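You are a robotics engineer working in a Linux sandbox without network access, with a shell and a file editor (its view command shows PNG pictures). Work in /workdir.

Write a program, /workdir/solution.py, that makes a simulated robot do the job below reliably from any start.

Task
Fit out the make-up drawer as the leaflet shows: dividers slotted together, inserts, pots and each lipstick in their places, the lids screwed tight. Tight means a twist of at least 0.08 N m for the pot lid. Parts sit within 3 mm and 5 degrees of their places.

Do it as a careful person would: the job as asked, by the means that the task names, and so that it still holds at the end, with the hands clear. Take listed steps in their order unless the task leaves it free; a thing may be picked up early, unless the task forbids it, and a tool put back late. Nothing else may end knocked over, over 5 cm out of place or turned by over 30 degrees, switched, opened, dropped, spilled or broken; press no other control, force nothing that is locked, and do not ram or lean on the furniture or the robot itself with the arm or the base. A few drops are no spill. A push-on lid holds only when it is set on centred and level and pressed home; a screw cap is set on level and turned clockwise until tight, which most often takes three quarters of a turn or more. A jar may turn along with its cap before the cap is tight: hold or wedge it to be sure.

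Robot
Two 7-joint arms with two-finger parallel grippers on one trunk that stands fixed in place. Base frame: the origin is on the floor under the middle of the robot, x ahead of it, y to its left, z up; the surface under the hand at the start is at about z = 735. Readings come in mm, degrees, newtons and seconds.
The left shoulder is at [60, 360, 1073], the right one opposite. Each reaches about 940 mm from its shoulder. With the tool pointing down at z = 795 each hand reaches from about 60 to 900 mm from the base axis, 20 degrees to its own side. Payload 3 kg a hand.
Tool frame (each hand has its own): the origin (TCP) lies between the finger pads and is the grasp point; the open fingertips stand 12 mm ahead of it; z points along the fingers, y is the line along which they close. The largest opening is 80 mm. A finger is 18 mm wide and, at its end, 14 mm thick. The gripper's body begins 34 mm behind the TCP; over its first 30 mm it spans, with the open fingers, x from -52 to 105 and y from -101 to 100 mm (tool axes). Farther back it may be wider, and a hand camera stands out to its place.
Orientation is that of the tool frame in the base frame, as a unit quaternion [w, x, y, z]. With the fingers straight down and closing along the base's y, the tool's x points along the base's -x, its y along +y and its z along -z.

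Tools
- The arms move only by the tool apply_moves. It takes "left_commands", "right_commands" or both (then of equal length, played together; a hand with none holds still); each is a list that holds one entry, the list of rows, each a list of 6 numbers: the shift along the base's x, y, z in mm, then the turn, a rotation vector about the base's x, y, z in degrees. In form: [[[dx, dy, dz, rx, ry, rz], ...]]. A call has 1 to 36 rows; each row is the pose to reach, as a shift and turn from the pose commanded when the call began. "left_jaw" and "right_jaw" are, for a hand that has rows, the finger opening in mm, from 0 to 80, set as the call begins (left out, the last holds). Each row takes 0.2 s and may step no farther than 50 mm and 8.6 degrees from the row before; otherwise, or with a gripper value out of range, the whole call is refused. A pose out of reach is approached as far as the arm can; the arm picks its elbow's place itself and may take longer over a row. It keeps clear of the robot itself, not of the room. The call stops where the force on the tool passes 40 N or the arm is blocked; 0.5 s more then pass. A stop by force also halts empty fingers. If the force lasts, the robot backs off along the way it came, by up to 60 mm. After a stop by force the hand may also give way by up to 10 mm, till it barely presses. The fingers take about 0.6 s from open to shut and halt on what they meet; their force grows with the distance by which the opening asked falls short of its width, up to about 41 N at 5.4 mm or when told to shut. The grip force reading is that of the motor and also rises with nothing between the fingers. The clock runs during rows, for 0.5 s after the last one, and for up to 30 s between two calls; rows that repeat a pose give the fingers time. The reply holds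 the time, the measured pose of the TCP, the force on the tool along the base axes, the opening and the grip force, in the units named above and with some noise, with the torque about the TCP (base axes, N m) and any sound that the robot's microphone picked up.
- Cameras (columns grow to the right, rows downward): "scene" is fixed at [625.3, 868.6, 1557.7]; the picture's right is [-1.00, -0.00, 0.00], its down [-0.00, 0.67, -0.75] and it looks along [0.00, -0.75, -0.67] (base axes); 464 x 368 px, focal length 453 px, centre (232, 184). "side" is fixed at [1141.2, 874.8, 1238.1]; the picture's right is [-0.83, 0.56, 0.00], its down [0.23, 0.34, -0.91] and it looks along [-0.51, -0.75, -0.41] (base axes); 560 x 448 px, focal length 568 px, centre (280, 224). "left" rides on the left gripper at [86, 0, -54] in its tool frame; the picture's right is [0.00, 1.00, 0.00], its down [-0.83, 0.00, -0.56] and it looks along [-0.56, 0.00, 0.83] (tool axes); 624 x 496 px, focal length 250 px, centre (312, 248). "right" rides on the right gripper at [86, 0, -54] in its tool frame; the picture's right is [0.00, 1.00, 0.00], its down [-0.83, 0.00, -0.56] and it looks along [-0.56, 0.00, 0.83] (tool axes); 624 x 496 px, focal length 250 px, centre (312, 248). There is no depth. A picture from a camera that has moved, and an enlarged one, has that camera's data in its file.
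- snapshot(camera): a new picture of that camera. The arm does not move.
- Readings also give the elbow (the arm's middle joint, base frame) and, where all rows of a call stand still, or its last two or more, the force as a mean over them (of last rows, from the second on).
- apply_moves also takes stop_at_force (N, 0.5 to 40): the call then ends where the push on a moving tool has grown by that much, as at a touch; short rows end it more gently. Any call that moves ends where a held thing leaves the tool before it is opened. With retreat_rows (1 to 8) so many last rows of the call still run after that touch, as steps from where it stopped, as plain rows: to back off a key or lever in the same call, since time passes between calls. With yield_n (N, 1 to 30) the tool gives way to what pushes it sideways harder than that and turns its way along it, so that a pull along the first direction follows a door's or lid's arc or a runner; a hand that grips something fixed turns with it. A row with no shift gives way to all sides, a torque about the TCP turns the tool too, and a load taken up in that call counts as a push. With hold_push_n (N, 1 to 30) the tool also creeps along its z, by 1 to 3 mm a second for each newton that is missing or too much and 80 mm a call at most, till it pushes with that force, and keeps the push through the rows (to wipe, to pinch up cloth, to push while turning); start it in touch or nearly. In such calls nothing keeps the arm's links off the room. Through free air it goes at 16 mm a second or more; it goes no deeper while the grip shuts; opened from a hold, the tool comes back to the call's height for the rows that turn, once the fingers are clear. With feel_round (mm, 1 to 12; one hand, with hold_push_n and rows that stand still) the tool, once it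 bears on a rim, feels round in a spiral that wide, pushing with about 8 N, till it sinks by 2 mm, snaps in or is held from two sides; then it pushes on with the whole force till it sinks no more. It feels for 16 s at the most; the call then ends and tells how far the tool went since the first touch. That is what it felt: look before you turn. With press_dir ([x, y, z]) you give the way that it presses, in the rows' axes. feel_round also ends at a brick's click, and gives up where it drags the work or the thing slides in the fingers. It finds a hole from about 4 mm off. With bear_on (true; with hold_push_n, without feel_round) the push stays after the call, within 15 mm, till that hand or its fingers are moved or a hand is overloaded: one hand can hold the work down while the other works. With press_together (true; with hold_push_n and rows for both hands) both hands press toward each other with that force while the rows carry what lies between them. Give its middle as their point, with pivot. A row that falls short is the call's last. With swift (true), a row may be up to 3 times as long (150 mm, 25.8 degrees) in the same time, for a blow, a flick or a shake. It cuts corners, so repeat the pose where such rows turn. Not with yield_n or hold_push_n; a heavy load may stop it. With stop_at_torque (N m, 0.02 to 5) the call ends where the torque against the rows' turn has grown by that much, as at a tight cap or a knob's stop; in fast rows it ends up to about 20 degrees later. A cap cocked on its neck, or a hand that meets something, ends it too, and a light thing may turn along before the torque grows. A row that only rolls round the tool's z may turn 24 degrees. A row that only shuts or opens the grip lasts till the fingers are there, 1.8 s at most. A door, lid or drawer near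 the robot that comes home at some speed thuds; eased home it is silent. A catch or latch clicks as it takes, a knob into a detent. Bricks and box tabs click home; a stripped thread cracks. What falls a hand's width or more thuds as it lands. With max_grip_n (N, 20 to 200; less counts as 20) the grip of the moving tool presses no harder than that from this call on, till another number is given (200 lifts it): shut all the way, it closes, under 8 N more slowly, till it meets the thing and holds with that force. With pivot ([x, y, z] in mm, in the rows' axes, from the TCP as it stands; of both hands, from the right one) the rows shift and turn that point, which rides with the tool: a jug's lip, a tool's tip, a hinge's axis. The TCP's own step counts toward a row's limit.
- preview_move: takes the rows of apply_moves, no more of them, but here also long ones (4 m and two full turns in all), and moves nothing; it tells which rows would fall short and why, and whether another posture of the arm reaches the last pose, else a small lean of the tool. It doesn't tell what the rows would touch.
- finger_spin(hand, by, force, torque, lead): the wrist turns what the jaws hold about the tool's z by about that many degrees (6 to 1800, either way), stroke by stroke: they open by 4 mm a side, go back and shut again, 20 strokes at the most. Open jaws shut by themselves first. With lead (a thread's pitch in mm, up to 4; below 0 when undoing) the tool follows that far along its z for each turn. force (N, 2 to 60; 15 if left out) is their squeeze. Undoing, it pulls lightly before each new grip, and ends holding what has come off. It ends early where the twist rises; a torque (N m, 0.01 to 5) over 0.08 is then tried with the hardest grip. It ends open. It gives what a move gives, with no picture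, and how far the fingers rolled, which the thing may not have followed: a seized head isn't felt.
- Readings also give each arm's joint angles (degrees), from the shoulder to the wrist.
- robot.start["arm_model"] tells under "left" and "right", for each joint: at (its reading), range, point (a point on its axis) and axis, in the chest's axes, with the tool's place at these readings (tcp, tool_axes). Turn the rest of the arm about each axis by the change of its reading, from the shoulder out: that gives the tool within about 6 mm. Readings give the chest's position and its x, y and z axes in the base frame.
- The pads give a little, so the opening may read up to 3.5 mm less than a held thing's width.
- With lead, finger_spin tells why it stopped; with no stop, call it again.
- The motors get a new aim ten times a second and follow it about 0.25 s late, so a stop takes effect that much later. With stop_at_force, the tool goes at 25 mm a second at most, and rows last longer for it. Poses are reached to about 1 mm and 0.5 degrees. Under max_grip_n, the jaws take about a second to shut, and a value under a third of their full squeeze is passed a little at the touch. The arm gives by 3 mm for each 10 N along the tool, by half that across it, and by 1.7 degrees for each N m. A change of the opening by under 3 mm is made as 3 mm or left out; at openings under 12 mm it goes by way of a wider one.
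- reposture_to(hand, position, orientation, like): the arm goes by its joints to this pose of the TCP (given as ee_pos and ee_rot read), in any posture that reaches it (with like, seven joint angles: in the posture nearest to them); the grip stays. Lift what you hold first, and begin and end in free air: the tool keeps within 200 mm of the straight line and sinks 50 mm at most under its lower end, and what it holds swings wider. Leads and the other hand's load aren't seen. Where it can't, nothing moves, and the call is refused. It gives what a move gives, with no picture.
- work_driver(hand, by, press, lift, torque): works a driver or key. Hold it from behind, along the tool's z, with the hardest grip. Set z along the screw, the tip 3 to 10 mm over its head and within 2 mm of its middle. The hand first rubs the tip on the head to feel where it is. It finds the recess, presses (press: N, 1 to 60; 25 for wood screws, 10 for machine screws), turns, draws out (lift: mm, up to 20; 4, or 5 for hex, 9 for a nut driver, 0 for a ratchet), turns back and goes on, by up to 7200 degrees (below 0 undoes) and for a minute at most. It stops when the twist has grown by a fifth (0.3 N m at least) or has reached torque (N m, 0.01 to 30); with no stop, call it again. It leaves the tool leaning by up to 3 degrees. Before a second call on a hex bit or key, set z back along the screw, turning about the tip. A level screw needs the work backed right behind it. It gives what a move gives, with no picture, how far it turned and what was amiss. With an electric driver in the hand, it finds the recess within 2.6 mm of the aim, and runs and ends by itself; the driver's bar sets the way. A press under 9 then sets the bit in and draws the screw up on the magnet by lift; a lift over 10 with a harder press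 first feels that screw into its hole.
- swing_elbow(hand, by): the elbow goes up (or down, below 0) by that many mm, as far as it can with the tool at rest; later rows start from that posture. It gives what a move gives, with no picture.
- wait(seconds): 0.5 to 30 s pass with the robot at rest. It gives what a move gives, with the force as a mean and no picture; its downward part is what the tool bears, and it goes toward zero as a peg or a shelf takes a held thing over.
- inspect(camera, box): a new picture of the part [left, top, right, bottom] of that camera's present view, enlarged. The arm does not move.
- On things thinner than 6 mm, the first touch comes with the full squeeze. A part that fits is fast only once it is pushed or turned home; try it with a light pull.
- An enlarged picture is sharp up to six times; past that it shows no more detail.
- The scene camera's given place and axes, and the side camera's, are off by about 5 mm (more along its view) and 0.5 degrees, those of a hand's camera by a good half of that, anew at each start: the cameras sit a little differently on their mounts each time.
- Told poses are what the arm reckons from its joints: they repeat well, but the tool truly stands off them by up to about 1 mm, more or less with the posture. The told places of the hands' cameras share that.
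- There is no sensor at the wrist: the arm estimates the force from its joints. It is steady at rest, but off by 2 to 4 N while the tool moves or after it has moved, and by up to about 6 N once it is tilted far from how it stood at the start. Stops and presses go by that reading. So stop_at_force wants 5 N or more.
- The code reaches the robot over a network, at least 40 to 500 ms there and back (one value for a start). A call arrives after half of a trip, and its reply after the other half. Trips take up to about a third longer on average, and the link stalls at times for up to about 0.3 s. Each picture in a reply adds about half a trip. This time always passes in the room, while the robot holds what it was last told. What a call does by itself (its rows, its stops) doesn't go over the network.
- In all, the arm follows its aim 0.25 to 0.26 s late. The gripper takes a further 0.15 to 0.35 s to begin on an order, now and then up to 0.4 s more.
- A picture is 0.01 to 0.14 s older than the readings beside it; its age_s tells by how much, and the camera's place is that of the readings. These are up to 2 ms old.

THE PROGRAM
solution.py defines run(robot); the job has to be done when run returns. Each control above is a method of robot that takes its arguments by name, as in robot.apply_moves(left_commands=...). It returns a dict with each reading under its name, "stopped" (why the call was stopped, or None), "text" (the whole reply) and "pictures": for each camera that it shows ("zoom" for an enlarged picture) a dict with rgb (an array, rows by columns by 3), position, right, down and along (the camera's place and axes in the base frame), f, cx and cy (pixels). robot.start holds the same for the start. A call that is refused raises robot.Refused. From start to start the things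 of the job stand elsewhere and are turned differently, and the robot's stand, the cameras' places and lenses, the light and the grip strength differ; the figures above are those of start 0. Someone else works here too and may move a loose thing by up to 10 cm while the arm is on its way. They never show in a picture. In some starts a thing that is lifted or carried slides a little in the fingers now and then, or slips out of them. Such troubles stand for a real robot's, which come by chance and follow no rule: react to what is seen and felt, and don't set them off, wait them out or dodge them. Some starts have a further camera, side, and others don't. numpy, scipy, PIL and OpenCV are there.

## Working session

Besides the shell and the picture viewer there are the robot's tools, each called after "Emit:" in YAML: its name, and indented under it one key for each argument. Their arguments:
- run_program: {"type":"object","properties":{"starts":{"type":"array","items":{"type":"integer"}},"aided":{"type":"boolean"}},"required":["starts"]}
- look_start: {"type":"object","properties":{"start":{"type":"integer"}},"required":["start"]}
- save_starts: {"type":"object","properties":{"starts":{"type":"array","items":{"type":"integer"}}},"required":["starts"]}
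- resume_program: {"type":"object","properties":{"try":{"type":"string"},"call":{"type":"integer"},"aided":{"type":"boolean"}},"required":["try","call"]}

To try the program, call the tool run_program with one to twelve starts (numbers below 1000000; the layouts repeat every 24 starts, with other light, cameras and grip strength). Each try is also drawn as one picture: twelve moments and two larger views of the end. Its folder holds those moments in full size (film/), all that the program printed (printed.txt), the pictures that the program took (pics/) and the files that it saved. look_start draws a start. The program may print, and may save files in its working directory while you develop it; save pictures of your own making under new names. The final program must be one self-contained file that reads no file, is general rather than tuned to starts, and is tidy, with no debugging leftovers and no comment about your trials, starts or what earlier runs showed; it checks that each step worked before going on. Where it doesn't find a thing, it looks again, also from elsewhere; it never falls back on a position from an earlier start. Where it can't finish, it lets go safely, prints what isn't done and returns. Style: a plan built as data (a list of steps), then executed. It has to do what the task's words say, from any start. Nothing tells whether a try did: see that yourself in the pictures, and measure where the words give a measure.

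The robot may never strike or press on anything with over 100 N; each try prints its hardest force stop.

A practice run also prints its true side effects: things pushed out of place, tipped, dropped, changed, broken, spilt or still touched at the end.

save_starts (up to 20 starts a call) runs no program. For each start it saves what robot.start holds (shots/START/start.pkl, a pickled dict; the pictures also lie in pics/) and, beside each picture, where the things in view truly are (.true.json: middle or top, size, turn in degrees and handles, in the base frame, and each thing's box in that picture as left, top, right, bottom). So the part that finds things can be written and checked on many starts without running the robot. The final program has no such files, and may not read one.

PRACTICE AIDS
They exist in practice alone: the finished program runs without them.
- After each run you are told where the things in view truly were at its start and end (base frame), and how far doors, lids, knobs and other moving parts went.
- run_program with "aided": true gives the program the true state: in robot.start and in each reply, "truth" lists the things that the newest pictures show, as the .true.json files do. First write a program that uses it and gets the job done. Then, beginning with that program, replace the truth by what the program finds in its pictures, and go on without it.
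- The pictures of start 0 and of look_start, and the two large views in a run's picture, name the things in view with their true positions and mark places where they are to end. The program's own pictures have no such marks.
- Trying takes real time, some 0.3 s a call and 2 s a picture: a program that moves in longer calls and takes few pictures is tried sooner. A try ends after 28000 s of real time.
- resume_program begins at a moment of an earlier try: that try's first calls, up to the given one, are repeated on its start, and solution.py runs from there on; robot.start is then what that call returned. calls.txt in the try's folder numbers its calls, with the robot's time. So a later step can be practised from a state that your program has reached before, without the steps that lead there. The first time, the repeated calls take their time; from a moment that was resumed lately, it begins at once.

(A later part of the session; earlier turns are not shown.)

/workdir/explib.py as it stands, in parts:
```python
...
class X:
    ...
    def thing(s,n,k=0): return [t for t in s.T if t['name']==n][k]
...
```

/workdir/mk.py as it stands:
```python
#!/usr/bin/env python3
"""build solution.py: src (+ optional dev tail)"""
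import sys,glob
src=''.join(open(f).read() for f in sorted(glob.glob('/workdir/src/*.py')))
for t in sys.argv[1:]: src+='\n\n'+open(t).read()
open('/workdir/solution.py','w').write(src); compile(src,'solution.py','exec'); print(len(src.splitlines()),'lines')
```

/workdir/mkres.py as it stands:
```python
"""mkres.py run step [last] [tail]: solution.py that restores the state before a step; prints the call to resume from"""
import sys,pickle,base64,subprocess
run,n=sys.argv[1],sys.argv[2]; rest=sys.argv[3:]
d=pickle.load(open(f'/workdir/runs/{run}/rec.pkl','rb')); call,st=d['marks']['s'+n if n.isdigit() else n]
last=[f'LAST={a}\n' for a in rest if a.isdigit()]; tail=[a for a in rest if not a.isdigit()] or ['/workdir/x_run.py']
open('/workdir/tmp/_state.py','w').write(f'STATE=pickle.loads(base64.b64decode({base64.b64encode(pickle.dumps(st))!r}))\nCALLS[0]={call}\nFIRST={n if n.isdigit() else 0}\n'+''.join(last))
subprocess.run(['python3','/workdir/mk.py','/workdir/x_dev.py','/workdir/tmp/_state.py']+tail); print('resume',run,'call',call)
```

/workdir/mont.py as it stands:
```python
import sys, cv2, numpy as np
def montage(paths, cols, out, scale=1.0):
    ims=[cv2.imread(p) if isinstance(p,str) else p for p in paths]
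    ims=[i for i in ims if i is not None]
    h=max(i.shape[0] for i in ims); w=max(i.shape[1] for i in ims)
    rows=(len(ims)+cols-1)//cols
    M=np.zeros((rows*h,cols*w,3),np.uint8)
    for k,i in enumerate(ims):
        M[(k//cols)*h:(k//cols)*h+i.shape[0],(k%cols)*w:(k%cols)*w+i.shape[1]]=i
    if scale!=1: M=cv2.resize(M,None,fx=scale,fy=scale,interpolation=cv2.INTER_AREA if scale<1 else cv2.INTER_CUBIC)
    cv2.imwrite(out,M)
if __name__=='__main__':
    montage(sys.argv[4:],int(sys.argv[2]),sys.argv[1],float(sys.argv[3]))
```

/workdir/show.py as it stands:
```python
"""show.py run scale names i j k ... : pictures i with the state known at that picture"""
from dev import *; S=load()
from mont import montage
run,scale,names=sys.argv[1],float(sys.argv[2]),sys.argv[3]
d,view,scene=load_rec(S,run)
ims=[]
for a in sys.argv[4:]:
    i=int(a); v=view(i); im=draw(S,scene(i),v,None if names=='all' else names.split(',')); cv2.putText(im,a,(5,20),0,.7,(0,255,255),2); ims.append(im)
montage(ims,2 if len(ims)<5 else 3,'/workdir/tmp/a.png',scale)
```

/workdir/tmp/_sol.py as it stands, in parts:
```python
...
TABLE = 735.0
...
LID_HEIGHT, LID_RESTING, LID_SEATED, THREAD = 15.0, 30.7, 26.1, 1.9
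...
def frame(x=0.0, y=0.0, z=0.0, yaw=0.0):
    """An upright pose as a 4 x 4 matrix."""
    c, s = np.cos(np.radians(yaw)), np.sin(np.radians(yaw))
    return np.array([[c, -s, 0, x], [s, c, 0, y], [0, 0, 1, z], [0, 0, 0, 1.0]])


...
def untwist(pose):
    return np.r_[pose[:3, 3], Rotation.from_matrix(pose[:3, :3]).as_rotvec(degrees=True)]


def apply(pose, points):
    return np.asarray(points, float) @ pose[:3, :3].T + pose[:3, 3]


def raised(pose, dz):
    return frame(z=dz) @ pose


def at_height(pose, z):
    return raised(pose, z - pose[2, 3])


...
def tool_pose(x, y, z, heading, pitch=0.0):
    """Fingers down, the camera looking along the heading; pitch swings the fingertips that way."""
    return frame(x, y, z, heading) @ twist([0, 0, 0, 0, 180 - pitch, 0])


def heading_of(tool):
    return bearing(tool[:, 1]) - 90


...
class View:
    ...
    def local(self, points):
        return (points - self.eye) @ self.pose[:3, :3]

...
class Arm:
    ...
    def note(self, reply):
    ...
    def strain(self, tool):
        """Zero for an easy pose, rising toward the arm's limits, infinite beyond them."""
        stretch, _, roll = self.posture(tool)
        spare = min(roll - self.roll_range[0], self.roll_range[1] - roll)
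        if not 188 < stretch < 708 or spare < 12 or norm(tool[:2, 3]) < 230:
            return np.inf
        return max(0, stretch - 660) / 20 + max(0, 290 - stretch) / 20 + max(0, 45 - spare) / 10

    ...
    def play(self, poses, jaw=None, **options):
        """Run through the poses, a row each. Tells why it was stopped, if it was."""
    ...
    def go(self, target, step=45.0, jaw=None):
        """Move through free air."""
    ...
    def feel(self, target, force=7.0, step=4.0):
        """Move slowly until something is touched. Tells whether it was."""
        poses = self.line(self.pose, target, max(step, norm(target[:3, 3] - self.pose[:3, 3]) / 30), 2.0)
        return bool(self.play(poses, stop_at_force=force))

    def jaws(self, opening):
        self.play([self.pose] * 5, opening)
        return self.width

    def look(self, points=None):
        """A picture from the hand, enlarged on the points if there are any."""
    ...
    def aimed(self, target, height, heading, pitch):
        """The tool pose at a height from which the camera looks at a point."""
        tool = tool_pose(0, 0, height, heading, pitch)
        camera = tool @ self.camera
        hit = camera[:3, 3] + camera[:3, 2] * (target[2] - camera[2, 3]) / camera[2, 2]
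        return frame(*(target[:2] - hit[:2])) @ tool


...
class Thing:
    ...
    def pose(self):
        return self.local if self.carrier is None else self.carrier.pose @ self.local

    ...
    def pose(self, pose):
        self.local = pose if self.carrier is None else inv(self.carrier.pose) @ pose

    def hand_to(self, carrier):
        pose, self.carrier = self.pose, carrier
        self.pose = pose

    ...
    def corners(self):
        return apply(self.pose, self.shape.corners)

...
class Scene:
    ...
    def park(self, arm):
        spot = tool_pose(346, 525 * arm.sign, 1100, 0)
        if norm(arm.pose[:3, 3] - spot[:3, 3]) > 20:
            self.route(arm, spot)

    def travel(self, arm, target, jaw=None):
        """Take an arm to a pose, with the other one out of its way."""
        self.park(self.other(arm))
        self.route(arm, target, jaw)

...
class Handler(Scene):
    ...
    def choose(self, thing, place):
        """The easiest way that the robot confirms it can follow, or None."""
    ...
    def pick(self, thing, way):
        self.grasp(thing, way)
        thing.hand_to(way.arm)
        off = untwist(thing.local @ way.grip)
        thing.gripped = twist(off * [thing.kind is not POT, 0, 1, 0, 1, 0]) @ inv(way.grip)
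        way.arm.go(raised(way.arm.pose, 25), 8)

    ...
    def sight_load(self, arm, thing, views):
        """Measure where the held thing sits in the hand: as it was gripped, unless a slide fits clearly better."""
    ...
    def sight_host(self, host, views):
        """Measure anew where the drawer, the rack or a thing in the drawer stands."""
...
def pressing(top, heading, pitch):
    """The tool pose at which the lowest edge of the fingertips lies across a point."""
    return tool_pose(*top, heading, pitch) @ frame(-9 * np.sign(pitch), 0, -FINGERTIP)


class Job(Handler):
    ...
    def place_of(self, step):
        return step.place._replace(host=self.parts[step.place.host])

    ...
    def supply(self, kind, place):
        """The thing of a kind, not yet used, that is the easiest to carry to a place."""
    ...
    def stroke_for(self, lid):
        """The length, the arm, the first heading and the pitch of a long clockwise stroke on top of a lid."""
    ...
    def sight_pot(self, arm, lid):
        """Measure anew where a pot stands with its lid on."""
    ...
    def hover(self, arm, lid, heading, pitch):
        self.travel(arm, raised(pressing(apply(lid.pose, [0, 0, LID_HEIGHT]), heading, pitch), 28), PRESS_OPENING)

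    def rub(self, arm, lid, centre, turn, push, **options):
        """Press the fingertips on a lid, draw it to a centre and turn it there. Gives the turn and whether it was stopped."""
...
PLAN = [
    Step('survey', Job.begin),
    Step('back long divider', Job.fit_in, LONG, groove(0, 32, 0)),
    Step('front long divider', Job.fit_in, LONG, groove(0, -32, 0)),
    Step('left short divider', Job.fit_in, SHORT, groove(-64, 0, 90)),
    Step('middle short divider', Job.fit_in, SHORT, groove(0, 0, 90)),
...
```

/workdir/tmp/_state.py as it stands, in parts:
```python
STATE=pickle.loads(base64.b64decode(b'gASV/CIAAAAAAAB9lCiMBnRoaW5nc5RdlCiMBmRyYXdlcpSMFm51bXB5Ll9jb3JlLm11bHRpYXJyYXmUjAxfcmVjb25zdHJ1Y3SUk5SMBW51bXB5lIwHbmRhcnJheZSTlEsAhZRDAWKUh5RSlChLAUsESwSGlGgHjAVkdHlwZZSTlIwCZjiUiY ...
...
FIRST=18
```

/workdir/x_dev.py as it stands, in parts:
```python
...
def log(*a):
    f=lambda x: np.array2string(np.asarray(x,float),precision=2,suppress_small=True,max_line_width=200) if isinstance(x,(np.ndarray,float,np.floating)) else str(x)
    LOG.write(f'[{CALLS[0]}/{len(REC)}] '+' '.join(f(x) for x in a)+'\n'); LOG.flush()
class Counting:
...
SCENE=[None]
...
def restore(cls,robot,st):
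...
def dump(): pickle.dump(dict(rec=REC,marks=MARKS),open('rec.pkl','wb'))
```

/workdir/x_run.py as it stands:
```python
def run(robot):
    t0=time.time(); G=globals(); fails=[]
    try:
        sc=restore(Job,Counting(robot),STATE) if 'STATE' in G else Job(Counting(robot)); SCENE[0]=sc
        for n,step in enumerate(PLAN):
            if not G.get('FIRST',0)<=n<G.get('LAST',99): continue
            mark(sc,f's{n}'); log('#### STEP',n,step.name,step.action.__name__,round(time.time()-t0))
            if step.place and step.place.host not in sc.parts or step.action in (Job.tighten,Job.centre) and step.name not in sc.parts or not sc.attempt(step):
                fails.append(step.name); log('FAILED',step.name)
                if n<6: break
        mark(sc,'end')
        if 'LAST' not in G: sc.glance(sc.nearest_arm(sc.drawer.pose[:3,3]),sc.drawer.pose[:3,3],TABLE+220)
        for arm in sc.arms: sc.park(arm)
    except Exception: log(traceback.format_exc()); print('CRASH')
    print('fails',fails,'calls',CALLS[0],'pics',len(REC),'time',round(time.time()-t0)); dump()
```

```bash
cd /workdir && cut -c1-170 $(ls -d runs/* | tail -1)/log.txt; cat > x_t.py <<'E'
def run(robot):
    sc=restore(Job,Counting(robot),STATE); SCENE[0]=sc
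    try:
        step=PLAN[FIRST]; lid=sc.parts[step.name]; total=0
        for k in range(4):
            length,arm,heading,pitch=sc.stroke_for(lid)
            sc.hover(arm,lid,heading,pitch); sc.sight_host(sc.drawer,[arm.look()]); sc.sight_pot(arm,lid)
            centre=lid.pose[:2,3].copy()
            tool=pressing(apply(lid.pose,[0,0,LID_HEIGHT]),heading_of(arm.pose),0)
            arm.go(raised(tool,4),8); log('air',arm.force,arm.moment*1000)
            arm.feel(raised(tool,-8),6,1.5); lid.pose=raised(lid.pose,arm.pose[2,3]-tool[2,3]); log('touch',lid.local[2,3],arm.force,arm.moment*1000)
            touch=inv(frame(*centre))@arm.pose; down=dict(hold_push_n=24,press_dir=[0,0,-1],bear_on=True)
            arm.play([arm.pose]*6,**down); log('pressed',untwist(arm.pose@inv(tool))[3:],arm.pose[:3,3]-tool[:3,3],arm.force,arm.moment*1000)
            for a in range(0,int(length)-23,24):
                if total>900: break
                want=[frame(*centre,0,-(a+b))@touch for b in (8,16,24)]
                arm.play([at_height(w,arm.pose[2,3]) for w in want],**down); total+=24
                log(total,untwist(arm.pose@inv(want[-1]))[3:],arm.pose[:3,3]-want[-1][:3,3],arm.force,arm.moment*1000)
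            arm.play([raised(arm.pose,dz) for dz in (4,12,22,32,32)]); log('up',arm.force,arm.moment*1000)
        sc.sight_host(sc.drawer,[arm.look()]); sc.sight_pot(arm,lid)
    except Exception: log(traceback.format_exc()); print('CRASH')
    dump()
E
python3 mkres.py 030_start27 18 x_t.py
```

```text
[80/0] probe x 0 d -40 head 90 pitch 0 False tcp z 25.6 panel edges in tool [ 40.27 -42.91] [ 26.27 -42.91]
[83/0] probe x 0 d -52 head 90 pitch 0 False tcp z 25.3 panel edges in tool [ 52.34 -43.16] [ 38.34 -43.17]
[86/0] probe x 0 d -64 head 90 pitch 0 False tcp z 25.1 panel edges in tool [ 64.85 -43.35] [ 50.85 -43.36]
[89/0] probe x 0 d -76 head 90 pitch 0 False tcp z 25.1 panel edges in tool [ 76.33 -43.43] [ 62.33 -43.43]
[92/0] probe x 0 d -88 head 90 pitch 0 False tcp z 25. panel edges in tool [ 88.45 -43.76] [ 74.45 -43.72]
[95/0] probe x 0 d -100 head 90 pitch 0 False tcp z 25.3 panel edges in tool [100.41 -43.31] [ 86.41 -43.3 ]
[98/0] probe x 0 d -112 head 90 pitch 0 False tcp z 24.8 panel edges in tool [111.63 -44.08] [ 97.63 -44.03]
[101/0] probe x 0 d -124 head 90 pitch 0 False tcp z 24.7 panel edges in tool [124.77 -43.24] [110.77 -43.31]
[104/0] probe x 0 d -40 head 90 pitch 14 True tcp z 30.2 panel edges in tool [ 30.32 -46.96] [ 16.73 -43.59]
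[107/0] probe x 0 d -52 head 90 pitch 14 False tcp z 25.8 panel edges in tool [ 39.37 -54.05] [ 25.8 -50.6]
[110/0] probe x 0 d -64 head 90 pitch 14 False tcp z 24.6 panel edges in tool [ 51.59 -58.11] [ 38.   -54.72]
[113/0] probe x 0 d -76 head 90 pitch 14 False tcp z 25.2 panel edges in tool [ 63.25 -60.59] [ 49.67 -57.17]
[116/0] probe x 0 d -88 head 90 pitch 14 True tcp z 28. panel edges in tool [ 75.73 -59.91] [ 62.12 -56.63]
[119/0] probe x 0 d -100 head 90 pitch 14 True tcp z 42.5 panel edges in tool [ 90.62 -49.42] [ 77.04 -46.03]
[122/0] probe x 0 d -112 head 90 pitch 14 True tcp z 42.9 panel edges in tool [102.15 -51.49] [ 88.55 -48.15]
[125/0] probe x 0 d -124 head 90 pitch 14 True tcp z 35.5 panel edges in tool [113.07 -62.4 ] [ 99.49 -58.99]
[128/0] probe x 0 d -40 head 90 pitch 28 True tcp z 44.5 panel edges in tool [ 24.4 -39.9] [ 12.  -33.4]
[131/0] probe x 0 d -52 head 90 pitch 28 True tcp z 33.9 panel edges in tool [ 29.55 -55.25] [ 17.23 -48.61]
[134/0] probe x 0 d -64 head 90 pitch 28 False tcp z 24.9 panel edges in tool [ 36.48 -68.62] [ 24.1  -62.07]
[137/0] probe x 0 d -76 head 90 pitch 28 True tcp z 43. panel edges in tool [ 54.97 -57.98] [ 42.59 -51.42]
[140/0] probe x 0 d -88 head 90 pitch 28 True tcp z 49.8 panel edges in tool [ 69.46 -57.3 ] [ 57.05 -50.83]
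[143/0] probe x 0 d -100 head 90 pitch 28 True tcp z 56. panel edges in tool [ 81.89 -56.24] [ 69.44 -49.83]
[146/0] probe x 0 d -112 head 90 pitch 28 True tcp z 69.3 panel edges in tool [ 99.23 -51.6 ] [ 86.86 -45.05]
[149/0] probe x 0 d -124 head 90 pitch 28 True tcp z 65.9 panel edges in tool [109.15 -59.51] [ 96.72 -53.06]
1649 lines
resume 030_start27 call 559
```

Emit:
resume_program:
  try: "030_start27"
  call: 559

```text
start 27: the program ran to its end; ended at 988 s after 81 calls; force stops 0; side effects: none; picture: runs/033_start27/film.png
truly, at the start (base frame, mm): make-up drawer middle [671.0, 132.0, 769.0], turned -135.0 degrees; long divider middle [852.0, 446.0, 759.0], turned -27.0 degrees; long divider middle [836.0, 415.0, 759.0], turned -27.0 degrees; short divider middle [820.0, 384.0, 759.0], turned -27.0 degrees; short divider middle [804.0, 353.0, 759.0], turned -27.0 degrees; short divider middle [789.0, 322.0, 759.0], turned -27.0 degrees; lipstick stand middle [659.0, -288.0, 755.0], turned -39.0 degrees; ring pad middle [476.0, -107.0, 755.0], turned -63.0 degrees; pin caddy middle [390.0, 99.0, 754.0], turned -126.0 degrees; red lipstick middle [528.0, 224.0, 760.0], turned -14.0 degrees; orange lipstick middle [641.0, -128.0, 760.0], turned -98.0 degrees; black lipstick middle [593.0, -81.0, 760.0], turned -99.0 degrees; blue lipstick middle [407.0, 187.0, 760.0], turned -126.0 degrees; square pot middle [324.0, 47.0, 753.0], turned -53.0 degrees; square pot middle [491.0, 10.0, 753.0], turned -125.0 degrees; square pot middle [371.0, -40.0, 753.0], turned -139.0 degrees
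truly, at the end (base frame, mm): make-up drawer middle [681.0, 143.0, 769.0], turned -135.0 degrees; long divider middle [673.0, 150.0, 755.0], turned -135.0 degrees; long divider middle [718.0, 106.0, 755.0], turned -135.0 degrees; short divider middle [651.0, 82.0, 755.0], turned -45.0 degrees; short divider middle [740.0, 173.0, 755.0], turned -45.0 degrees; short divider middle [695.0, 128.0, 755.0], turned -45.0 degrees; lipstick stand middle [763.0, 104.0, 761.0], turned -135.0 degrees; ring pad middle [674.0, 105.0, 761.0], turned 46.0 degrees; pin caddy middle [672.0, 195.0, 760.0], turned -134.0 degrees; red lipstick middle [763.0, 123.0, 772.0], turned -44.0 degrees; orange lipstick middle [744.0, 105.0, 772.0], turned -44.0 degrees; black lipstick middle [783.0, 104.0, 778.0], turned -45.0 degrees; blue lipstick middle [763.0, 86.0, 778.0], turned -135.0 degrees; square pot middle [806.0, 150.0, 759.0], turned -45.0 degrees; square pot middle [718.0, 242.0, 759.0], turned -134.0 degrees; square pot middle [673.0, 14.0, 759.0], turned -135.0 degrees
CRASH
```

```bash
cd /workdir && cut -c1-170 $(ls -d runs/* | tail -1)/log.txt
```

```text
[565/1] host drawer [-0.43  0.49  0.15 -0.03 -0.08 -0.04] 0.69 486
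[566/2] pot [-96.97  65.09   6.     0.13  -0.05 179.57] 1. 106
[567/2] air [-2.1  0.2 -0.6] [  10. -270.  230.]
[568/2] touch 29.42 [-1.9 -0.3  1. ] [  40. -250.  -40.]
[569/2] pressed [-0.09 -0.08  0.01] [ 0.52 -0.34 -1.68] [-6.7  1.  24.4] [ 30. 180.  10.]
[570/2] 24 [ 0.13  0.04 -0.05] [ 0.61 -0.44 -0.5 ] [-6.1  1.7 23. ] [ 70. 230. -40.]
[571/2] 48 [ 0.12 -0.26 -0.38] [ 0.6  -0.48 -0.6 ] [-4.6  0.5 21.2] [100. -50. 220.]
[572/2] 72 [ 0.05 -0.08  0.21] [ 0.48 -0.21 -0.7 ] [-1.9 -1.3 23.9] [250. 180.  10.]
[573/2] 96 [-0.11 -0.34  0.1 ] [ 0.65 -0.13 -0.9 ] [ 1. -2. 26.] [180. -30. 250.]
[574/2] 120 [ 0.1  -0.2  -0.16] [ 0.81 -0.63 -1.  ] [ 0.4 -0.3 23.1] [-120.   30.  290.]
[575/2] 144 [ 0.09 -0.14  0.11] [ 0.27 -0.62 -1.1 ] [ 0.6 -1.2 23.5] [ 10. -50. 150.]
[576/2] 168 [ 0.19 -0.15 -0.  ] [ 0.04 -0.6  -0.9 ] [ 0.4 -2.5 22.9] [ -20. -200.   30.]
[577/2] 192 [ 0.09 -0.34 -0.41] [-0.17 -0.66 -1.  ] [ 1.7 -3.4 24.2] [-100. -260.  100.]
[578/2] 216 [ 0.05 -0.18  0.21] [-0.28 -0.73 -1.1 ] [-0.9 -3.  24.5] [ -70. -100.  160.]
[579/2] 240 [ 0.3  -0.57 -0.09] [-0.46 -0.79 -1.1 ] [-2.5 -5.3 25. ] [-280. -200.   40.]
[580/2] 264 [ 0.18 -0.35 -0.06] [-0.23  0.04 -1.3 ] [-4.  -4.  25.9] [-180. -160.  150.]
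[581/2] 288 [ 0.05 -0.1  -0.11] [-0.1   0.35 -1.5 ] [-2.3 -4.3 24.8] [-290.  -30.  -30.]
[582/2] up [-1.1 -0.7 -0.9] [ -30. -320.  -80.]
[587/3] host drawer [-0.08  0.12  0.51  0.07 -0.15 -0.01] 0.64 500
[588/4] pot [-98.41  61.15   5.54   0.24   0.12 179.59] 0.88 104
[589/4] air [-0.3 -0.4  1. ] [  90. -150.  230.]
[590/4] touch 27.93 [-1.   0.   0.5] [ -40. -230.  160.]
[591/4] pressed [-0.08  0.09 -0.02] [ 0.14 -0.71 -1.69] [-8.   0.9 25. ] [110. 120. 220.]
[592/4] 312 [-0.11 -0.32  0.18] [ 0.26 -0.62 -0.3 ] [-5.2  0.2 24.5] [350.  70. 240.]
[593/4] 336 [-0.12 -0.15 -0.  ] [ 0.17 -0.66 -0.4 ] [-7.4  0.9 24.2] [-30. -80.  60.]
[594/4] 360 [ 0.07 -0.32 -0.33] [ 0.02 -0.59 -0.5 ] [-7.6 -2.6 22.5] [-130. -100.   80.]
[595/4] 384 [-0.21 -0.05  0.36] [ 0.02 -0.49 -0.7 ] [-7.  -0.2 22.3] [-110. -300. -100.]
[596/4] 408 [-0.   -0.06 -0.04] [ 0.19 -0.43 -0.8 ] [-6.  -2.1 25.3] [-200.   90.  180.]
[597/4] 432 [-0.13 -0.23  0.02] [ 0.06 -0.23 -0.9 ] [-3.3 -3.5 23.2] [-120. -170.  -10.]
[598/4] 456 [ 0.25 -0.41 -0.41] [ 0.13  0.04 -0.9 ] [-4.4 -3.7 25. ] [-70. 240.  70.]
[599/4] 480 [ 0.14 -0.18  0.24] [ 0.25  0.24 -0.9 ] [-3.5 -1.2 25. ] [-220.  260.   70.]
[600/4] 504 [-0.03 -0.14  0.03] [ 0.51  0.48 -1.1 ] [-3.9 -1.7 24.6] [ 10. -20. 240.]
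[601/4] 528 [ 0.06 -0.59  0.17] [ 0.93  0.31 -1.3 ] [-0.5  0.4 22.4] [-120.   10.  140.]
[602/4] 552 [-0.04 -0.26 -0.26] [ 1.21  0.23 -1.4 ] [ 2.8 -3.1 23.4] [-80. -60.  50.]
[603/4] 576 [ 0.06 -0.65  0.15] [ 0.42  0.   -1.1 ] [ 5.  -0.8 24.1] [-390.   30.  150.]
[604/4] up [-1.  -1.2 -0.7] [ -30. -210.   10.]
[609/5] host drawer [ 0.08 -0.18  0.7   0.03 -0.26 -0.05] 0.69 472
[610/6] pot [-98.19  61.08   5.56   0.41   0.05 179.44] 0.91 107
[611/6] air [-1.2 -0.7  0. ] [  70. -280.  250.]
[612/6] touch 26.36 [-1.5 -0.5  0.4] [ -10. -250.  220.]
[613/6] pressed [-0.16  0.01 -0.11] [ 1.5  -0.57 -2.07] [-7.7  1.7 24.9] [ 40. 190. 190.]
[614/6] 600 [-0.06 -0.4  -0.21] [ 0.7  -0.19 -0.2 ] [-5.9  0.6 24.2] [ 90. 130.  80.]
[615/6] 624 [-0.09 -0.21 -0.07] [ 0.67 -0.27 -0.4 ] [-4.7  0.7 24.5] [  10. -220.  -60.]
[616/6] 648 [-0.24 -0.39  0.16] [ 0.37 -0.48 -0.5 ] [-2.4  0.1 23.7] [-130.  -80.  190.]
[617/6] 672 [ 0.3  -0.03 -0.06] [ 0.24 -1.01 -0.6 ] [-2.9 -0.5 23. ] [-170.  -40.   10.]
[618/6] 696 [ 0.12 -0.24  0.04] [ 0.23 -0.53 -0.6 ] [-0.3 -2.6 23.9] [-200. -330.   70.]
[619/6] 720 [-0.03 -0.43  0.36] [ 0.01 -1.81 -0.6 ] [ 1.1 -6.8 23.4] [-150.  -30.  450.]
[620/6] 744 [-0.01 -0.16  0.  ] [-0.03 -3.11 -0.4 ] [  1.7 -10.4  24.1] [ 20. 290. 370.]
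[621/6] 768 [ 0.15 -0.19 -0.25] [-0.88 -0.26 -0.4 ] [ -1.8 -10.9  24.9] [-170.    0.  220.]
[622/6] 792 [ 0.54 -0.31  0.15] [-0.92  0.48 -0.3 ] [-4.5 -9.  24.8] [-150.  -20.  140.]
[623/6] 816 [ 0.33 -0.24  0.11] [-0.51  2.32 -0.6 ] [-7.2 -6.1 23.3] [ 200. -100.  370.]
[624/6] 840 [ 0.28 -0.11  0.12] [-0.8   1.09 -0.3 ] [-12.6  -5.9  26.1] [ 660. -120.  360.]
[625/6] 864 [ 0.71 -0.19 -0.16] [ 0.17  1.37 -0.6 ] [-11.   -0.9  24.4] [ 360. -350.  380.]
[626/6] up [-0.9  0.  -0.7] [  30. -460.    0.]
[631/7] host drawer [ 4.08 -0.52  0.19  0.01  0.02  0.84] 0.38 452
[632/8] pot [-96.26  62.36   5.75  -0.03   0.02 179.8 ] 0.4 125
[633/8] air [-0.7  0.5 -0.3] [-120.  -60.  -40.]
[634/8] touch 25.62 [-1.7 -0.4  1.5] [ -80. -160.   50.]
[635/8] pressed [ 0.18 -1.07  0.13] [ 1.81 -1.21 -1.44] [-8.3  1.5 23.5] [  80. -340.  110.]
[636/8] 888 [-0.04 -0.53 -0.22] [ 2.23  1.68 -0.6 ] [-0.6  3.9 21.5] [-160. -580.  100.]
[637/8] 912 [ 0.59 -0.39  0.28] [ 1.93  2.1  -0.3 ] [ 3.6  4.7 22.7] [ 110. -550.  300.]
[638/8] up [-0.2 -0.5 -0.6] [ -60. -260.  -70.]
[639/9] host drawer [ 3.66 -0.67 -0.11  0.11 -0.16 -0.25] 0.44 390
[640/10] pot [-95.76  60.8    6.21   0.25   0.17 179.44] 0.33 79
[640/10] Traceback (most recent call last):
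  File "solution.py", line 1647, in run
    sc.sight_host(sc.drawer,[arm.look()]); sc.sight_pot(arm,lid)
                                           ~~~~~~~~~~~~^^^^^^^^^
  File "solution.py", line 1437, in sight_pot
    raise Trouble('the lid is not on its pot')
<run_path>.Trouble: the lid is not on its pot
```

```bash
cd /workdir && cat > x_t.py <<'E'
def run(robot):
    sc=restore(Job,Counting(robot),STATE); SCENE[0]=sc
    try:
        step=PLAN[FIRST]; lid=sc.parts[step.name]; total=0
        def mean():
            arm.note(robot.wait(seconds=3)); return np.r_[arm.force,arm.moment*1000]
        def firm(n):
          for k in range(n):
            sc.hover(arm,lid,heading-60,pitch); sc.sight_host(sc.drawer,[arm.look()]); sc.sight_pot(arm,lid)
            centre=lid.pose[:2,3].copy()
            tool=pressing(apply(lid.pose,[0,0,LID_HEIGHT]),heading_of(arm.pose)-10,0)
            arm.go(raised(tool,4),8); log('air',mean(),mean()[3:])
            arm.feel(raised(tool,-8),6,1.5); lid.pose=raised(lid.pose,arm.pose[2,3]-tool[2,3]); log('touch',lid.local[2,3])
            touch=inv(frame(*centre))@arm.pose; down=dict(hold_push_n=24,press_dir=[0,0,-1],bear_on=True)
            arm.play([arm.pose]*6,**down); log('pressed',mean(),mean()[3:])
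            want=[frame(*centre,0,-b)@touch for b in (4,8,12,16,20,20)]
            arm.play([at_height(w,arm.pose[2,3]) for w in want],**down); log('turned',mean(),mean()[3:],mean()[3:])
            arm.play([raised(arm.pose,dz) for dz in (4,12,22,32,32)]); log('up',mean())
        length,arm,heading,pitch=sc.stroke_for(lid)
        firm(2)
        for k in range(5):
            length,arm,heading,pitch=sc.stroke_for(lid)
            sc.hover(arm,lid,heading,pitch); sc.sight_host(sc.drawer,[arm.look()]); sc.sight_pot(arm,lid)
            sc.rub(arm,lid,(sc.drawer.pose@step.place.pose)[:2,3],-min(length,280),10)
        firm(3)
        sc.sight_host(sc.drawer,[arm.look()]); sc.sight_pot(arm,lid)
    except Exception: log(traceback.format_exc()); print('CRASH')
    dump()
E
python3 mkres.py 030_start27 18 x_t.py
```

```text
1655 lines
resume 030_start27 call 559
```

Emit:
resume_program:
  try: "030_start27"
  call: 559

```text
start 27: the program ran to its end; ended at 1229 s after 149 calls; force stops 0; side effects: none; picture: runs/034_start27/film.png
truly, at the start (base frame, mm): make-up drawer middle [671.0, 132.0, 769.0], turned -135.0 degrees; long divider middle [852.0, 446.0, 759.0], turned -27.0 degrees; long divider middle [836.0, 415.0, 759.0], turned -27.0 degrees; short divider middle [820.0, 384.0, 759.0], turned -27.0 degrees; short divider middle [804.0, 353.0, 759.0], turned -27.0 degrees; short divider middle [789.0, 322.0, 759.0], turned -27.0 degrees; lipstick stand middle [659.0, -288.0, 755.0], turned -39.0 degrees; ring pad middle [476.0, -107.0, 755.0], turned -63.0 degrees; pin caddy middle [390.0, 99.0, 754.0], turned -126.0 degrees; red lipstick middle [528.0, 224.0, 760.0], turned -14.0 degrees; orange lipstick middle [641.0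, -128.0, 760.0], turned -98.0 degrees; black lipstick middle [593.0, -81.0, 760.0], turned -99.0 degrees; blue lipstick middle [407.0, 187.0, 760.0], turned -126.0 degrees; square pot middle [324.0, 47.0, 753.0], turned -53.0 degrees; square pot middle [491.0, 10.0, 753.0], turned -125.0 degrees; square pot middle [371.0, -40.0, 753.0], turned -139.0 degrees
truly, at the end (base frame, mm): make-up drawer middle [673.0, 133.0, 769.0], turned -134.0 degrees; long divider middle [665.0, 141.0, 755.0], turned -134.0 degrees; long divider middle [711.0, 97.0, 755.0], turned -134.0 degrees; short divider middle [643.0, 73.0, 755.0], turned -45.0 degrees; short divider middle [733.0, 164.0, 755.0], turned -45.0 degrees; short divider middle [688.0, 119.0, 755.0], turned -45.0 degrees; lipstick stand middle [755.0, 95.0, 761.0], turned -135.0 degrees; ring pad middle [666.0, 95.0, 761.0], turned 46.0 degrees; pin caddy middle [664.0, 186.0, 760.0], turned -134.0 degrees; red lipstick middle [755.0, 114.0, 772.0], turned -44.0 degrees; orange lipstick middle [736.0, 96.0, 772.0], turned -45.0 degrees; black lipstick middle [775.0, 95.0, 778.0], turned -45.0 degrees; blue lipstick middle [755.0, 77.0, 778.0], turned -135.0 degrees; square pot middle [801.0, 144.0, 759.0], turned -48.0 degrees; square pot middle [710.0, 232.0, 759.0], turned -135.0 degrees; square pot middle [666.0, 5.0, 759.0], turned -135.0 degrees
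```

```bash
cd /workdir && cut -c1-170 $(ls -d runs/* | tail -1)/log.txt
```

```text
[565/1] host drawer [-0.84  0.01 -0.04 -0.14 -0.07 -0.2 ] 0.78 446
[566/2] pot [ -96.75   64.76    6.29   -0.1     0.22 -178.81] 0.86 134
[567/2] air [  -1.1   -0.6    0.2   40.  -210.   170. ] [  40. -190.  160.]
[568/2] touch 29.42
[569/2] pressed [ -8.9   2.7  24.   10.   30.  230. ] [ 10.  20. 220.]
[570/2] turned [ -1.3   0.9  24.5 -80.  -20.  170. ] [-90. -30. 170.] [-80. -30. 180.]
[571/2] up [  -0.1   -0.3   -0.1 -180.  -100.    10. ]
[575/3] host drawer [ 0.3   0.15  0.07 -0.21 -0.11  0.13] 0.78 432
[576/4] pot [ -96.54   64.84    6.52   -0.16    0.33 -178.2 ] 0.78 130
[577/4] air [  -1.9   -1.1   -0.1  -30.  -140.   230. ] [ -30. -140.  230.]
[578/4] touch 29.13
[579/4] pressed [ -8.    2.4  23.7 -80.  -20.  300. ] [-80. -20. 310.]
[580/4] turned [  -3.3    1.2   24.3    0.  -340.   120. ] [  10. -350.  120.] [   0. -350.  120.]
[581/4] up [  -1.7   -0.3   -0.1  -50.  -340.  -150. ]
[585/5] host drawer [ 0.09  0.22  0.37 -0.06 -0.06 -0.02] 0.71 500
[586/6] pot [ -96.18   64.36    5.9    -0.1     0.09 -179.74] 0.79 101
[590/6] rub left 0 -280 turned -280.21 False z 29. -1.2 off [ 0.21 -0.69 -0.13] [ 0.29 -0.74] [ 0.8 -0.8  8.8]
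[596/7] host drawer [ 0.07  0.15  0.32 -0.06 -0.13  0.05] 0.69 501
[597/8] pot [-95.62  64.73   6.03   0.2   -0.1  179.24] 0.99 92
[601/8] rub left 0 -280 turned -278.95 False z 27.73 -1.1 off [ 0.11 -0.58 -1.37] [ 1.34 -0.52] [-1.8 -1.6 10.5]
[607/9] host drawer [ 0.25  0.2   0.11 -0.07 -0.1   0.01] 0.71 478
[608/10] pot [-95.69  64.72   6.18   0.15  -0.11 178.21] 0.99 94
[612/10] rub left 0 -280 turned -279.93 False z 25.96 0.1 off [-0.   -0.43 -1.87] [ 0.07 -2.1 ] [-1.7 -2.8 10.3]
[618/11] host drawer [-1.    0.09  0.69  0.01 -0.21  0.04] 0.73 477
[619/12] pot [-96.74  63.39   5.88   0.31   0.02 174.41] 0.97 91
[623/12] rub left 0 -280 turned -280.23 False z 25.07 0.8 off [ 0.25 -0.23 -0.99] [ 0.25 -2.02] [-4.7 -3.2 11.8]
[629/13] host drawer [-1.09 -0.11  0.54  0.03 -0.19  0.2 ] 0.75 475
[630/14] pot [-97.54  62.74   5.96   0.3    0.05 176.74] 0.69 97
[634/14] rub left 0 -280 turned -279.95 False z 25.5 0.3 off [0.34 0.09 0.33] [-0.07 -2.28] [-1.9 -3.7  8.7]
[640/15] host drawer [-1.27 -0.91  0.53  0.06 -0.06  0.04] 0.82 434
[641/16] pot [-98.1   62.76   5.79   0.1    0.09 177.33] 0.68 125
[642/16] air [  0.1  -0.2   0.4 -80.  -30.  170. ] [-80. -30. 170.]
[643/16] touch 25.34
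[644/16] pressed [ -6.9   1.6  24.  -10.  230.  120. ] [  0. 230. 130.]
[645/16] turned [ -3.4  -3.7  24.9 -90.  250.  240. ] [-100.  250.  190.] [-100.  260.  160.]
[646/16] up [  -0.7    0.8   -1.3 -220.  -250.  -150. ]
[650/17] host drawer [-0.04  0.07  0.22  0.01 -0.1   0.08] 0.8 423
[651/18] pot [-97.58  62.46   6.17   0.15   0.02 177.26] 0.66 125
[652/18] air [  -2.1   -1.2    0.2  -50.  -450.   170. ] [ -50. -450.  160.]
[653/18] touch 25.65
[654/18] pressed [ -6.3   0.3  24.  100.  -40.  200. ] [100. -40. 210.]
[655/18] turned [ -4.1  -3.8  23.7 -70.  150.  210. ] [-60. 160. 170.] [-70. 160. 170.]
[656/18] up [  -1.1   -0.2   -0.8   30.  -220.    30. ]
[660/19] host drawer [-0.01 -0.14  0.36  0.05 -0.07 -0.02] 0.79 433
[661/20] pot [-97.2   63.1    5.97   0.11   0.09 176.07] 0.7 128
[662/20] air [  -1.2   -1.     0.2   60.  -120.   160. ] [  60. -130.  160.]
[663/20] touch 25.43
[664/20] pressed [-10.9   1.   24.1 200.   40.  230. ] [190.  50. 290.]
[665/20] turned [ -6.4  -3.6  24.   30.  -60.  310. ] [ 30. -50. 290.] [ 40. -50. 270.]
[666/20] up [ -0.5  -2.   -1.  220.  -80.  -40. ]
[667/21] host drawer [-0.34  0.09  0.15 -0.01 -0.1   0.15] 0.92 398
[668/22] pot [-97.33  63.26   5.98   0.15  -0.01 176.04] 0.75 119
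```

```bash
cd /workdir && cat > x_g.py <<'E'
def run(robot):
    sc=restore(Job,Counting(robot),STATE); SCENE[0]=sc
    try:
        L,R=sc.arms
        for n in (1,3):
            step=PLAN[n]; place=sc.place_of(step); thing=sc.supply(step.kind,place)
            way=sc.choose(thing,place); home=thing.local; sc.pick(thing,way)
            back=L.pose
            show=frame(560,120,TABLE+230,0)@inv(thing.local)
            if L.strain(show)>3: show=frame(560,120,TABLE+230,180)@inv(thing.local)
            sc.travel(L,show); sc.sight_load(L,thing,[L.look()])
            R.go(tool_pose(560,-260,TABLE+300,90,35)); 
            R.go(R.aimed(thing.pose[:3,3]+[0,0,14],TABLE+250,90,40)@frame(z=-60))
            half=thing.shape.corners[:,0].max()
            R.look()
            for x in ((-half,-64,0,64,half) if n==1 else (-half,-32,32,half)):
                R.look(apply(thing.pose,[[x-16,0,0],[x+16,0,28]]))
            sc.park(R); sc.travel(L,back); L.feel(raised(L.pose,-25),step=1.5); L.jaws(14); thing.hand_to(sc.rack); L.go(raised(L.pose,80))
    except Exception: log(traceback.format_exc()); print('CRASH')
    dump()
E
python3 mkres.py 030_start27 1 x_g.py
```

```text
1647 lines
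resume 030_start27 call 73
```

Emit:
resume_program:
  try: "030_start27"
  call: 73

```text
start 27: the program ran to its end; ended at 130 s after 19 calls; force stops 1, the hardest at 40 N; side effects: long divider is still touched; picture: runs/035_start27/film.png
truly, at the start (base frame, mm): make-up drawer middle [671.0, 132.0, 769.0], turned -135.0 degrees; long divider middle [852.0, 446.0, 759.0], turned -27.0 degrees; long divider middle [836.0, 415.0, 759.0], turned -27.0 degrees; short divider middle [820.0, 384.0, 759.0], turned -27.0 degrees; short divider middle [804.0, 353.0, 759.0], turned -27.0 degrees; short divider middle [789.0, 322.0, 759.0], turned -27.0 degrees; lipstick stand middle [659.0, -288.0, 755.0], turned -39.0 degrees; ring pad middle [476.0, -107.0, 755.0], turned -63.0 degrees; pin caddy middle [390.0, 99.0, 754.0], turned -126.0 degrees; red lipstick middle [528.0, 224.0, 760.0], turned -14.0 degrees; orange lipstick middle [641.0, -128.0, 760.0], turned -98.0 degrees; black lipstick middle [593.0, -81.0, 760.0], turned -99.0 degrees; blue lipstick middle [407.0, 187.0, 760.0], turned -126.0 degrees; square pot middle [324.0, 47.0, 753.0], turned -53.0 degrees; square pot middle [491.0, 10.0, 753.0], turned -125.0 degrees; square pot middle [371.0, -40.0, 753.0], turned -139.0 degrees
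truly, at the end (base frame, mm): make-up drawer middle [671.0, 132.0, 769.0], turned -135.0 degrees; long divider middle [852.0, 446.0, 759.0], turned -27.0 degrees; long divider middle [563.0, 129.0, 977.0], turned 0.0 degrees; short divider middle [820.0, 384.0, 759.0], turned -27.0 degrees; short divider middle [804.0, 353.0, 759.0], turned -27.0 degrees; short divider middle [789.0, 322.0, 759.0], turned -27.0 degrees; lipstick stand middle [659.0, -288.0, 755.0], turned -39.0 degrees; ring pad middle [476.0, -107.0, 755.0], turned -63.0 degrees; pin caddy middle [390.0, 99.0, 754.0], turned -126.0 degrees; red lipstick middle [528.0, 224.0, 760.0], turned -14.0 degrees; orange lipstick middle [641.0, -128.0, 760.0], turned -98.0 degrees; black lipstick middle [593.0, -81.0, 760.0], turned -99.0 degrees; blue lipstick middle [407.0, 187.0, 760.0], turned -126.0 degrees; square pot middle [324.0, 47.0, 753.0], turned -53.0 degrees; square pot middle [491.0, 10.0, 753.0], turned -125.0 degrees; square pot middle [371.0, -40.0, 753.0], turned -139.0 degrees
CRASH
```

```bash
cd /workdir && R=$(ls -d runs/* | tail -1); grep -v watch $R/log.txt | cut -c1-170; python3 show.py $(basename $R) 0.8 none 4 5 6 7 15 16
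```

```text
[79/0] way long divider left cost 3.53 at [-32.   0.] pitch 0 stretch 670 635 13. 13 0.
[82/2] host rack [ 0.09 -0.11 -0.13  0.01  0.1   0.19] 0.86 959
[82/2] relook long divider [ 0.07  0.07  0.   -0.   -0.   -0.  ] 0.95 188
[84/3] host rack [-0.19  0.15  0.28 -0.02  0.01  0.03] 0.87 745
[84/3] relook long divider [-0.07  0.    0.   -0.    0.   -0.02] 0.95 188
[86/3] grip long divider 3.5 [0.07 0.01 0.58 0.12 0.07 0.01]
[90/4] load SLID [-0.34  0.34 -0.03  0.    0.07  0.02] 0.88 [ 0.02  0.35 -0.22  0.    0.05  0.03] 0.98 94 3.5
[92/4]    stopped: stopped in row 9 (left hand): the force on the tool passed its limit at 40 N (the readings are from after the stop) (hand on the other arm); the comman
[92/4] Traceback (most recent call last):
  File "solution.py", line 1640, in run
    R.go(R.aimed(thing.pose[:3,3]+[0,0,14],TABLE+250,90,40)@frame(z=-60))
    ~~~~^^^^^^^^^^^^^^^^^^^^^^^^^^^^^^^^^^^^^^^^^^^^^^^^^^^^^^^^^^^^^^^^^
  File "solution.py", line 786, in go
    raise Trouble(f'the {self.side} arm was stopped on its way')
<run_path>.Trouble: the right arm was stopped on its way
Traceback (most recent call last):
  File "/workdir/show.py", line 8, in <module>
    i=int(a); v=view(i); im=draw(S,scene(i),v,None if names=='all' else names.split(',')); cv2.putText(im,a,(5,20),0,.7,(0,255,255),2); ims.append(im)
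                ~~~~^^^
  File "/workdir/dev.py", line 46, in view
    r=dict(d['rec'][i]); r['rgb']=cv2.imdecode(r['jpg'],1); v=mkview(S,r); v.side=r['side']; return v
           ~~~~~~~~^^^
IndexError: list index out of range
```

View /workdir/tmp/a.png

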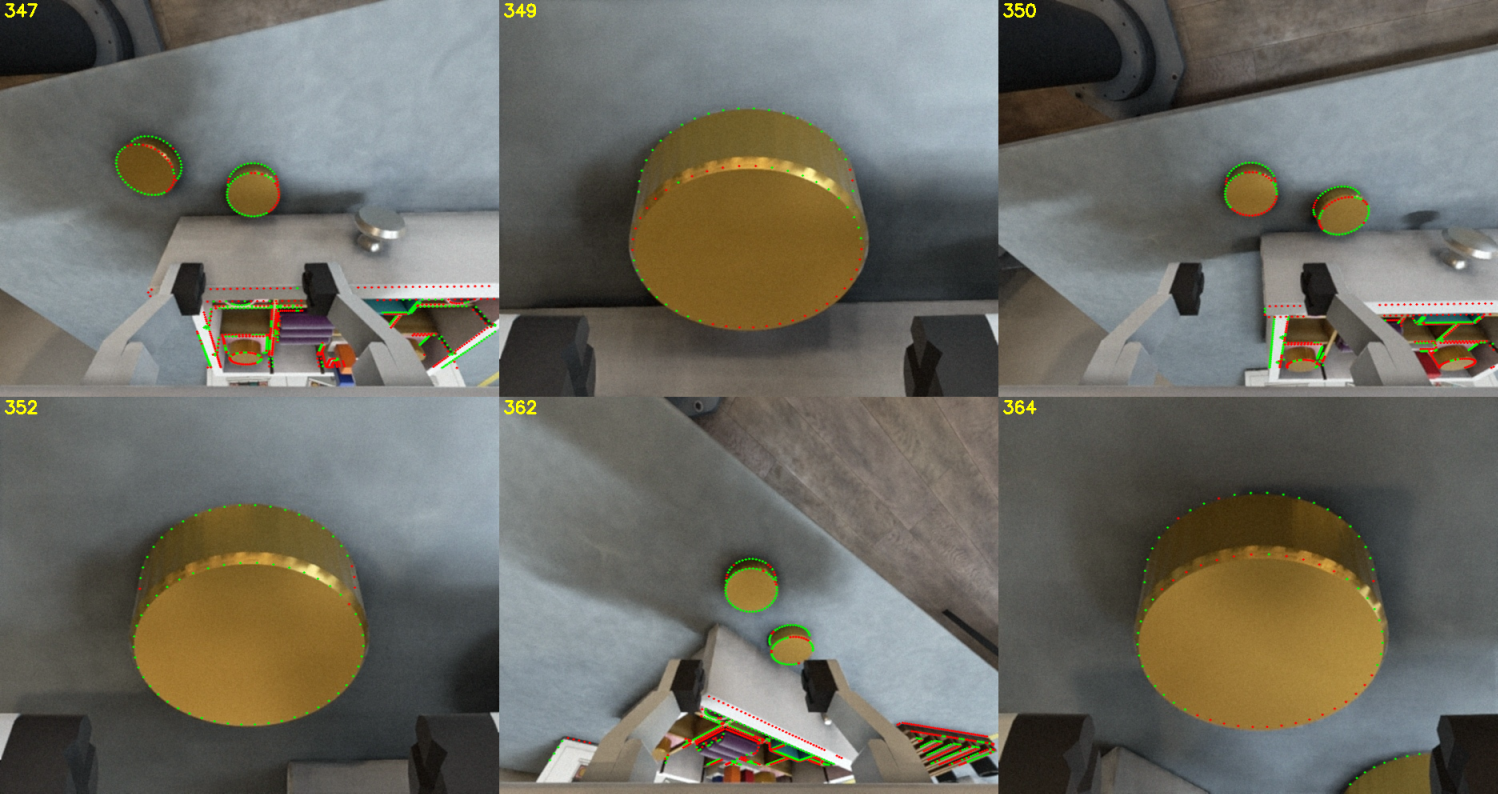

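```bash
cd /workdir && python3 - <<'E'
s=open('x_g.py').read()
s=s.replace("R.go(R.aimed(thing.pose[:3,3]+[0,0,14],TABLE+250,90,40)@frame(z=-60))","R.go(tool_pose(560,-70,TABLE+240,90,35))")
open('x_g.py','w').write(s)
E
python3 mkres.py 030_start27 1 x_g.py
```

```text
1647 lines
resume 030_start27 call 73
```

Emit:
resume_program:
  try: "030_start27"
  call: 73

```text
start 27: the program ran to its end; ended at 192 s after 56 calls; force stops 0; side effects: none; picture: runs/036_start27/film.png
truly, at the start (base frame, mm): make-up drawer middle [671.0, 132.0, 769.0], turned -135.0 degrees; long divider middle [852.0, 446.0, 759.0], turned -27.0 degrees; long divider middle [836.0, 415.0, 759.0], turned -27.0 degrees; short divider middle [820.0, 384.0, 759.0], turned -27.0 degrees; short divider middle [804.0, 353.0, 759.0], turned -27.0 degrees; short divider middle [789.0, 322.0, 759.0], turned -27.0 degrees; lipstick stand middle [659.0, -288.0, 755.0], turned -39.0 degrees; ring pad middle [476.0, -107.0, 755.0], turned -63.0 degrees; pin caddy middle [390.0, 99.0, 754.0], turned -126.0 degrees; red lipstick middle [528.0, 224.0, 760.0], turned -14.0 degrees; orange lipstick middle [641.0, -128.0, 760.0], turned -98.0 degrees; black lipstick middle [593.0, -81.0, 760.0], turned -99.0 degrees; blue lipstick middle [407.0, 187.0, 760.0], turned -126.0 degrees; square pot middle [324.0, 47.0, 753.0], turned -53.0 degrees; square pot middle [491.0, 10.0, 753.0], turned -125.0 degrees; square pot middle [371.0, -40.0, 753.0], turned -139.0 degrees
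truly, at the end (base frame, mm): make-up drawer middle [671.0, 132.0, 769.0], turned -135.0 degrees; long divider middle [852.0, 446.0, 759.0], turned -27.0 degrees; long divider middle [837.0, 415.0, 759.0], turned -27.0 degrees; short divider middle [820.0, 384.0, 759.0], turned -27.0 degrees; short divider middle [804.0, 352.0, 759.0], turned -27.0 degrees; short divider middle [788.0, 321.0, 759.0], turned -27.0 degrees; lipstick stand middle [659.0, -288.0, 755.0], turned -39.0 degrees; ring pad middle [476.0, -107.0, 755.0], turned -63.0 degrees; pin caddy middle [390.0, 99.0, 754.0], turned -126.0 degrees; red lipstick middle [528.0, 224.0, 760.0], turned -14.0 degrees; orange lipstick middle [641.0, -128.0, 760.0], turned -98.0 degrees; black lipstick middle [593.0, -81.0, 760.0], turned -99.0 degrees; blue lipstick middle [407.0, 187.0, 760.0], turned -126.0 degrees; square pot middle [324.0, 47.0, 753.0], turned -53.0 degrees; square pot middle [491.0, 10.0, 753.0], turned -125.0 degrees; square pot middle [371.0, -40.0, 753.0], turned -139.0 degrees
```

```bash
cd /workdir && R=$(ls -d runs/* | tail -1); grep -v watch $R/log.txt | cut -c1-170; python3 show.py $(basename $R) 0.8 none 4 5 6 7 15 16
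```

```text
[79/0] way long divider left cost 3.53 at [-32.   0.] pitch 0 stretch 670 635 13. 13 0.
[82/2] host rack [-0.1  -0.1  -0.08  0.01  0.06  0.19] 0.87 952
[82/2] relook long divider [ 0.07  0.08  0.   -0.   -0.    0.01] 0.96 188
[84/3] host rack [-0.06  0.16 -0.   -0.02 -0.01  0.02] 0.87 739
[84/3] relook long divider [-0.05 -0.01  0.    0.   -0.   -0.02] 0.94 188
[86/3] grip long divider 3.5 [ 0.3  -0.15  0.58  0.15 -0.27 -0.11]
[90/4] load  [0.06 0.36 0.02 0.   0.   0.03] 0.97 [ 0.02  0.35 -0.13  0.   -0.32  0.02] 0.89 96 3.5
[105/10] way short divider left cost 0.96 at [-10.   0.] pitch 0 stretch 654 612 13. 13 0.
[108/12] host rack [-0.19  0.07 -0.5   0.22 -0.08 -0.06] 0.72 996
[108/12] relook short divider [-0.1   0.09  0.   -0.   -0.    0.04] 1. 114
[110/13] host rack [-0.17 -0.09 -0.09 -0.06 -0.03  0.03] 0.72 719
[110/13] relook short divider [ 0.03 -0.09  0.    0.   -0.   -0.03] 1. 114
[112/13] grip short divider 3.5 [-0.12 -0.28  0.24 -0.09  0.39 -0.  ]
[116/14] load  [ 0.32  0.34 -0.03  0.    0.    0.01] 0.99 [ 0.04  0.43 -4.38  0.    1.9   0.03] 0.99 71 3.5
```

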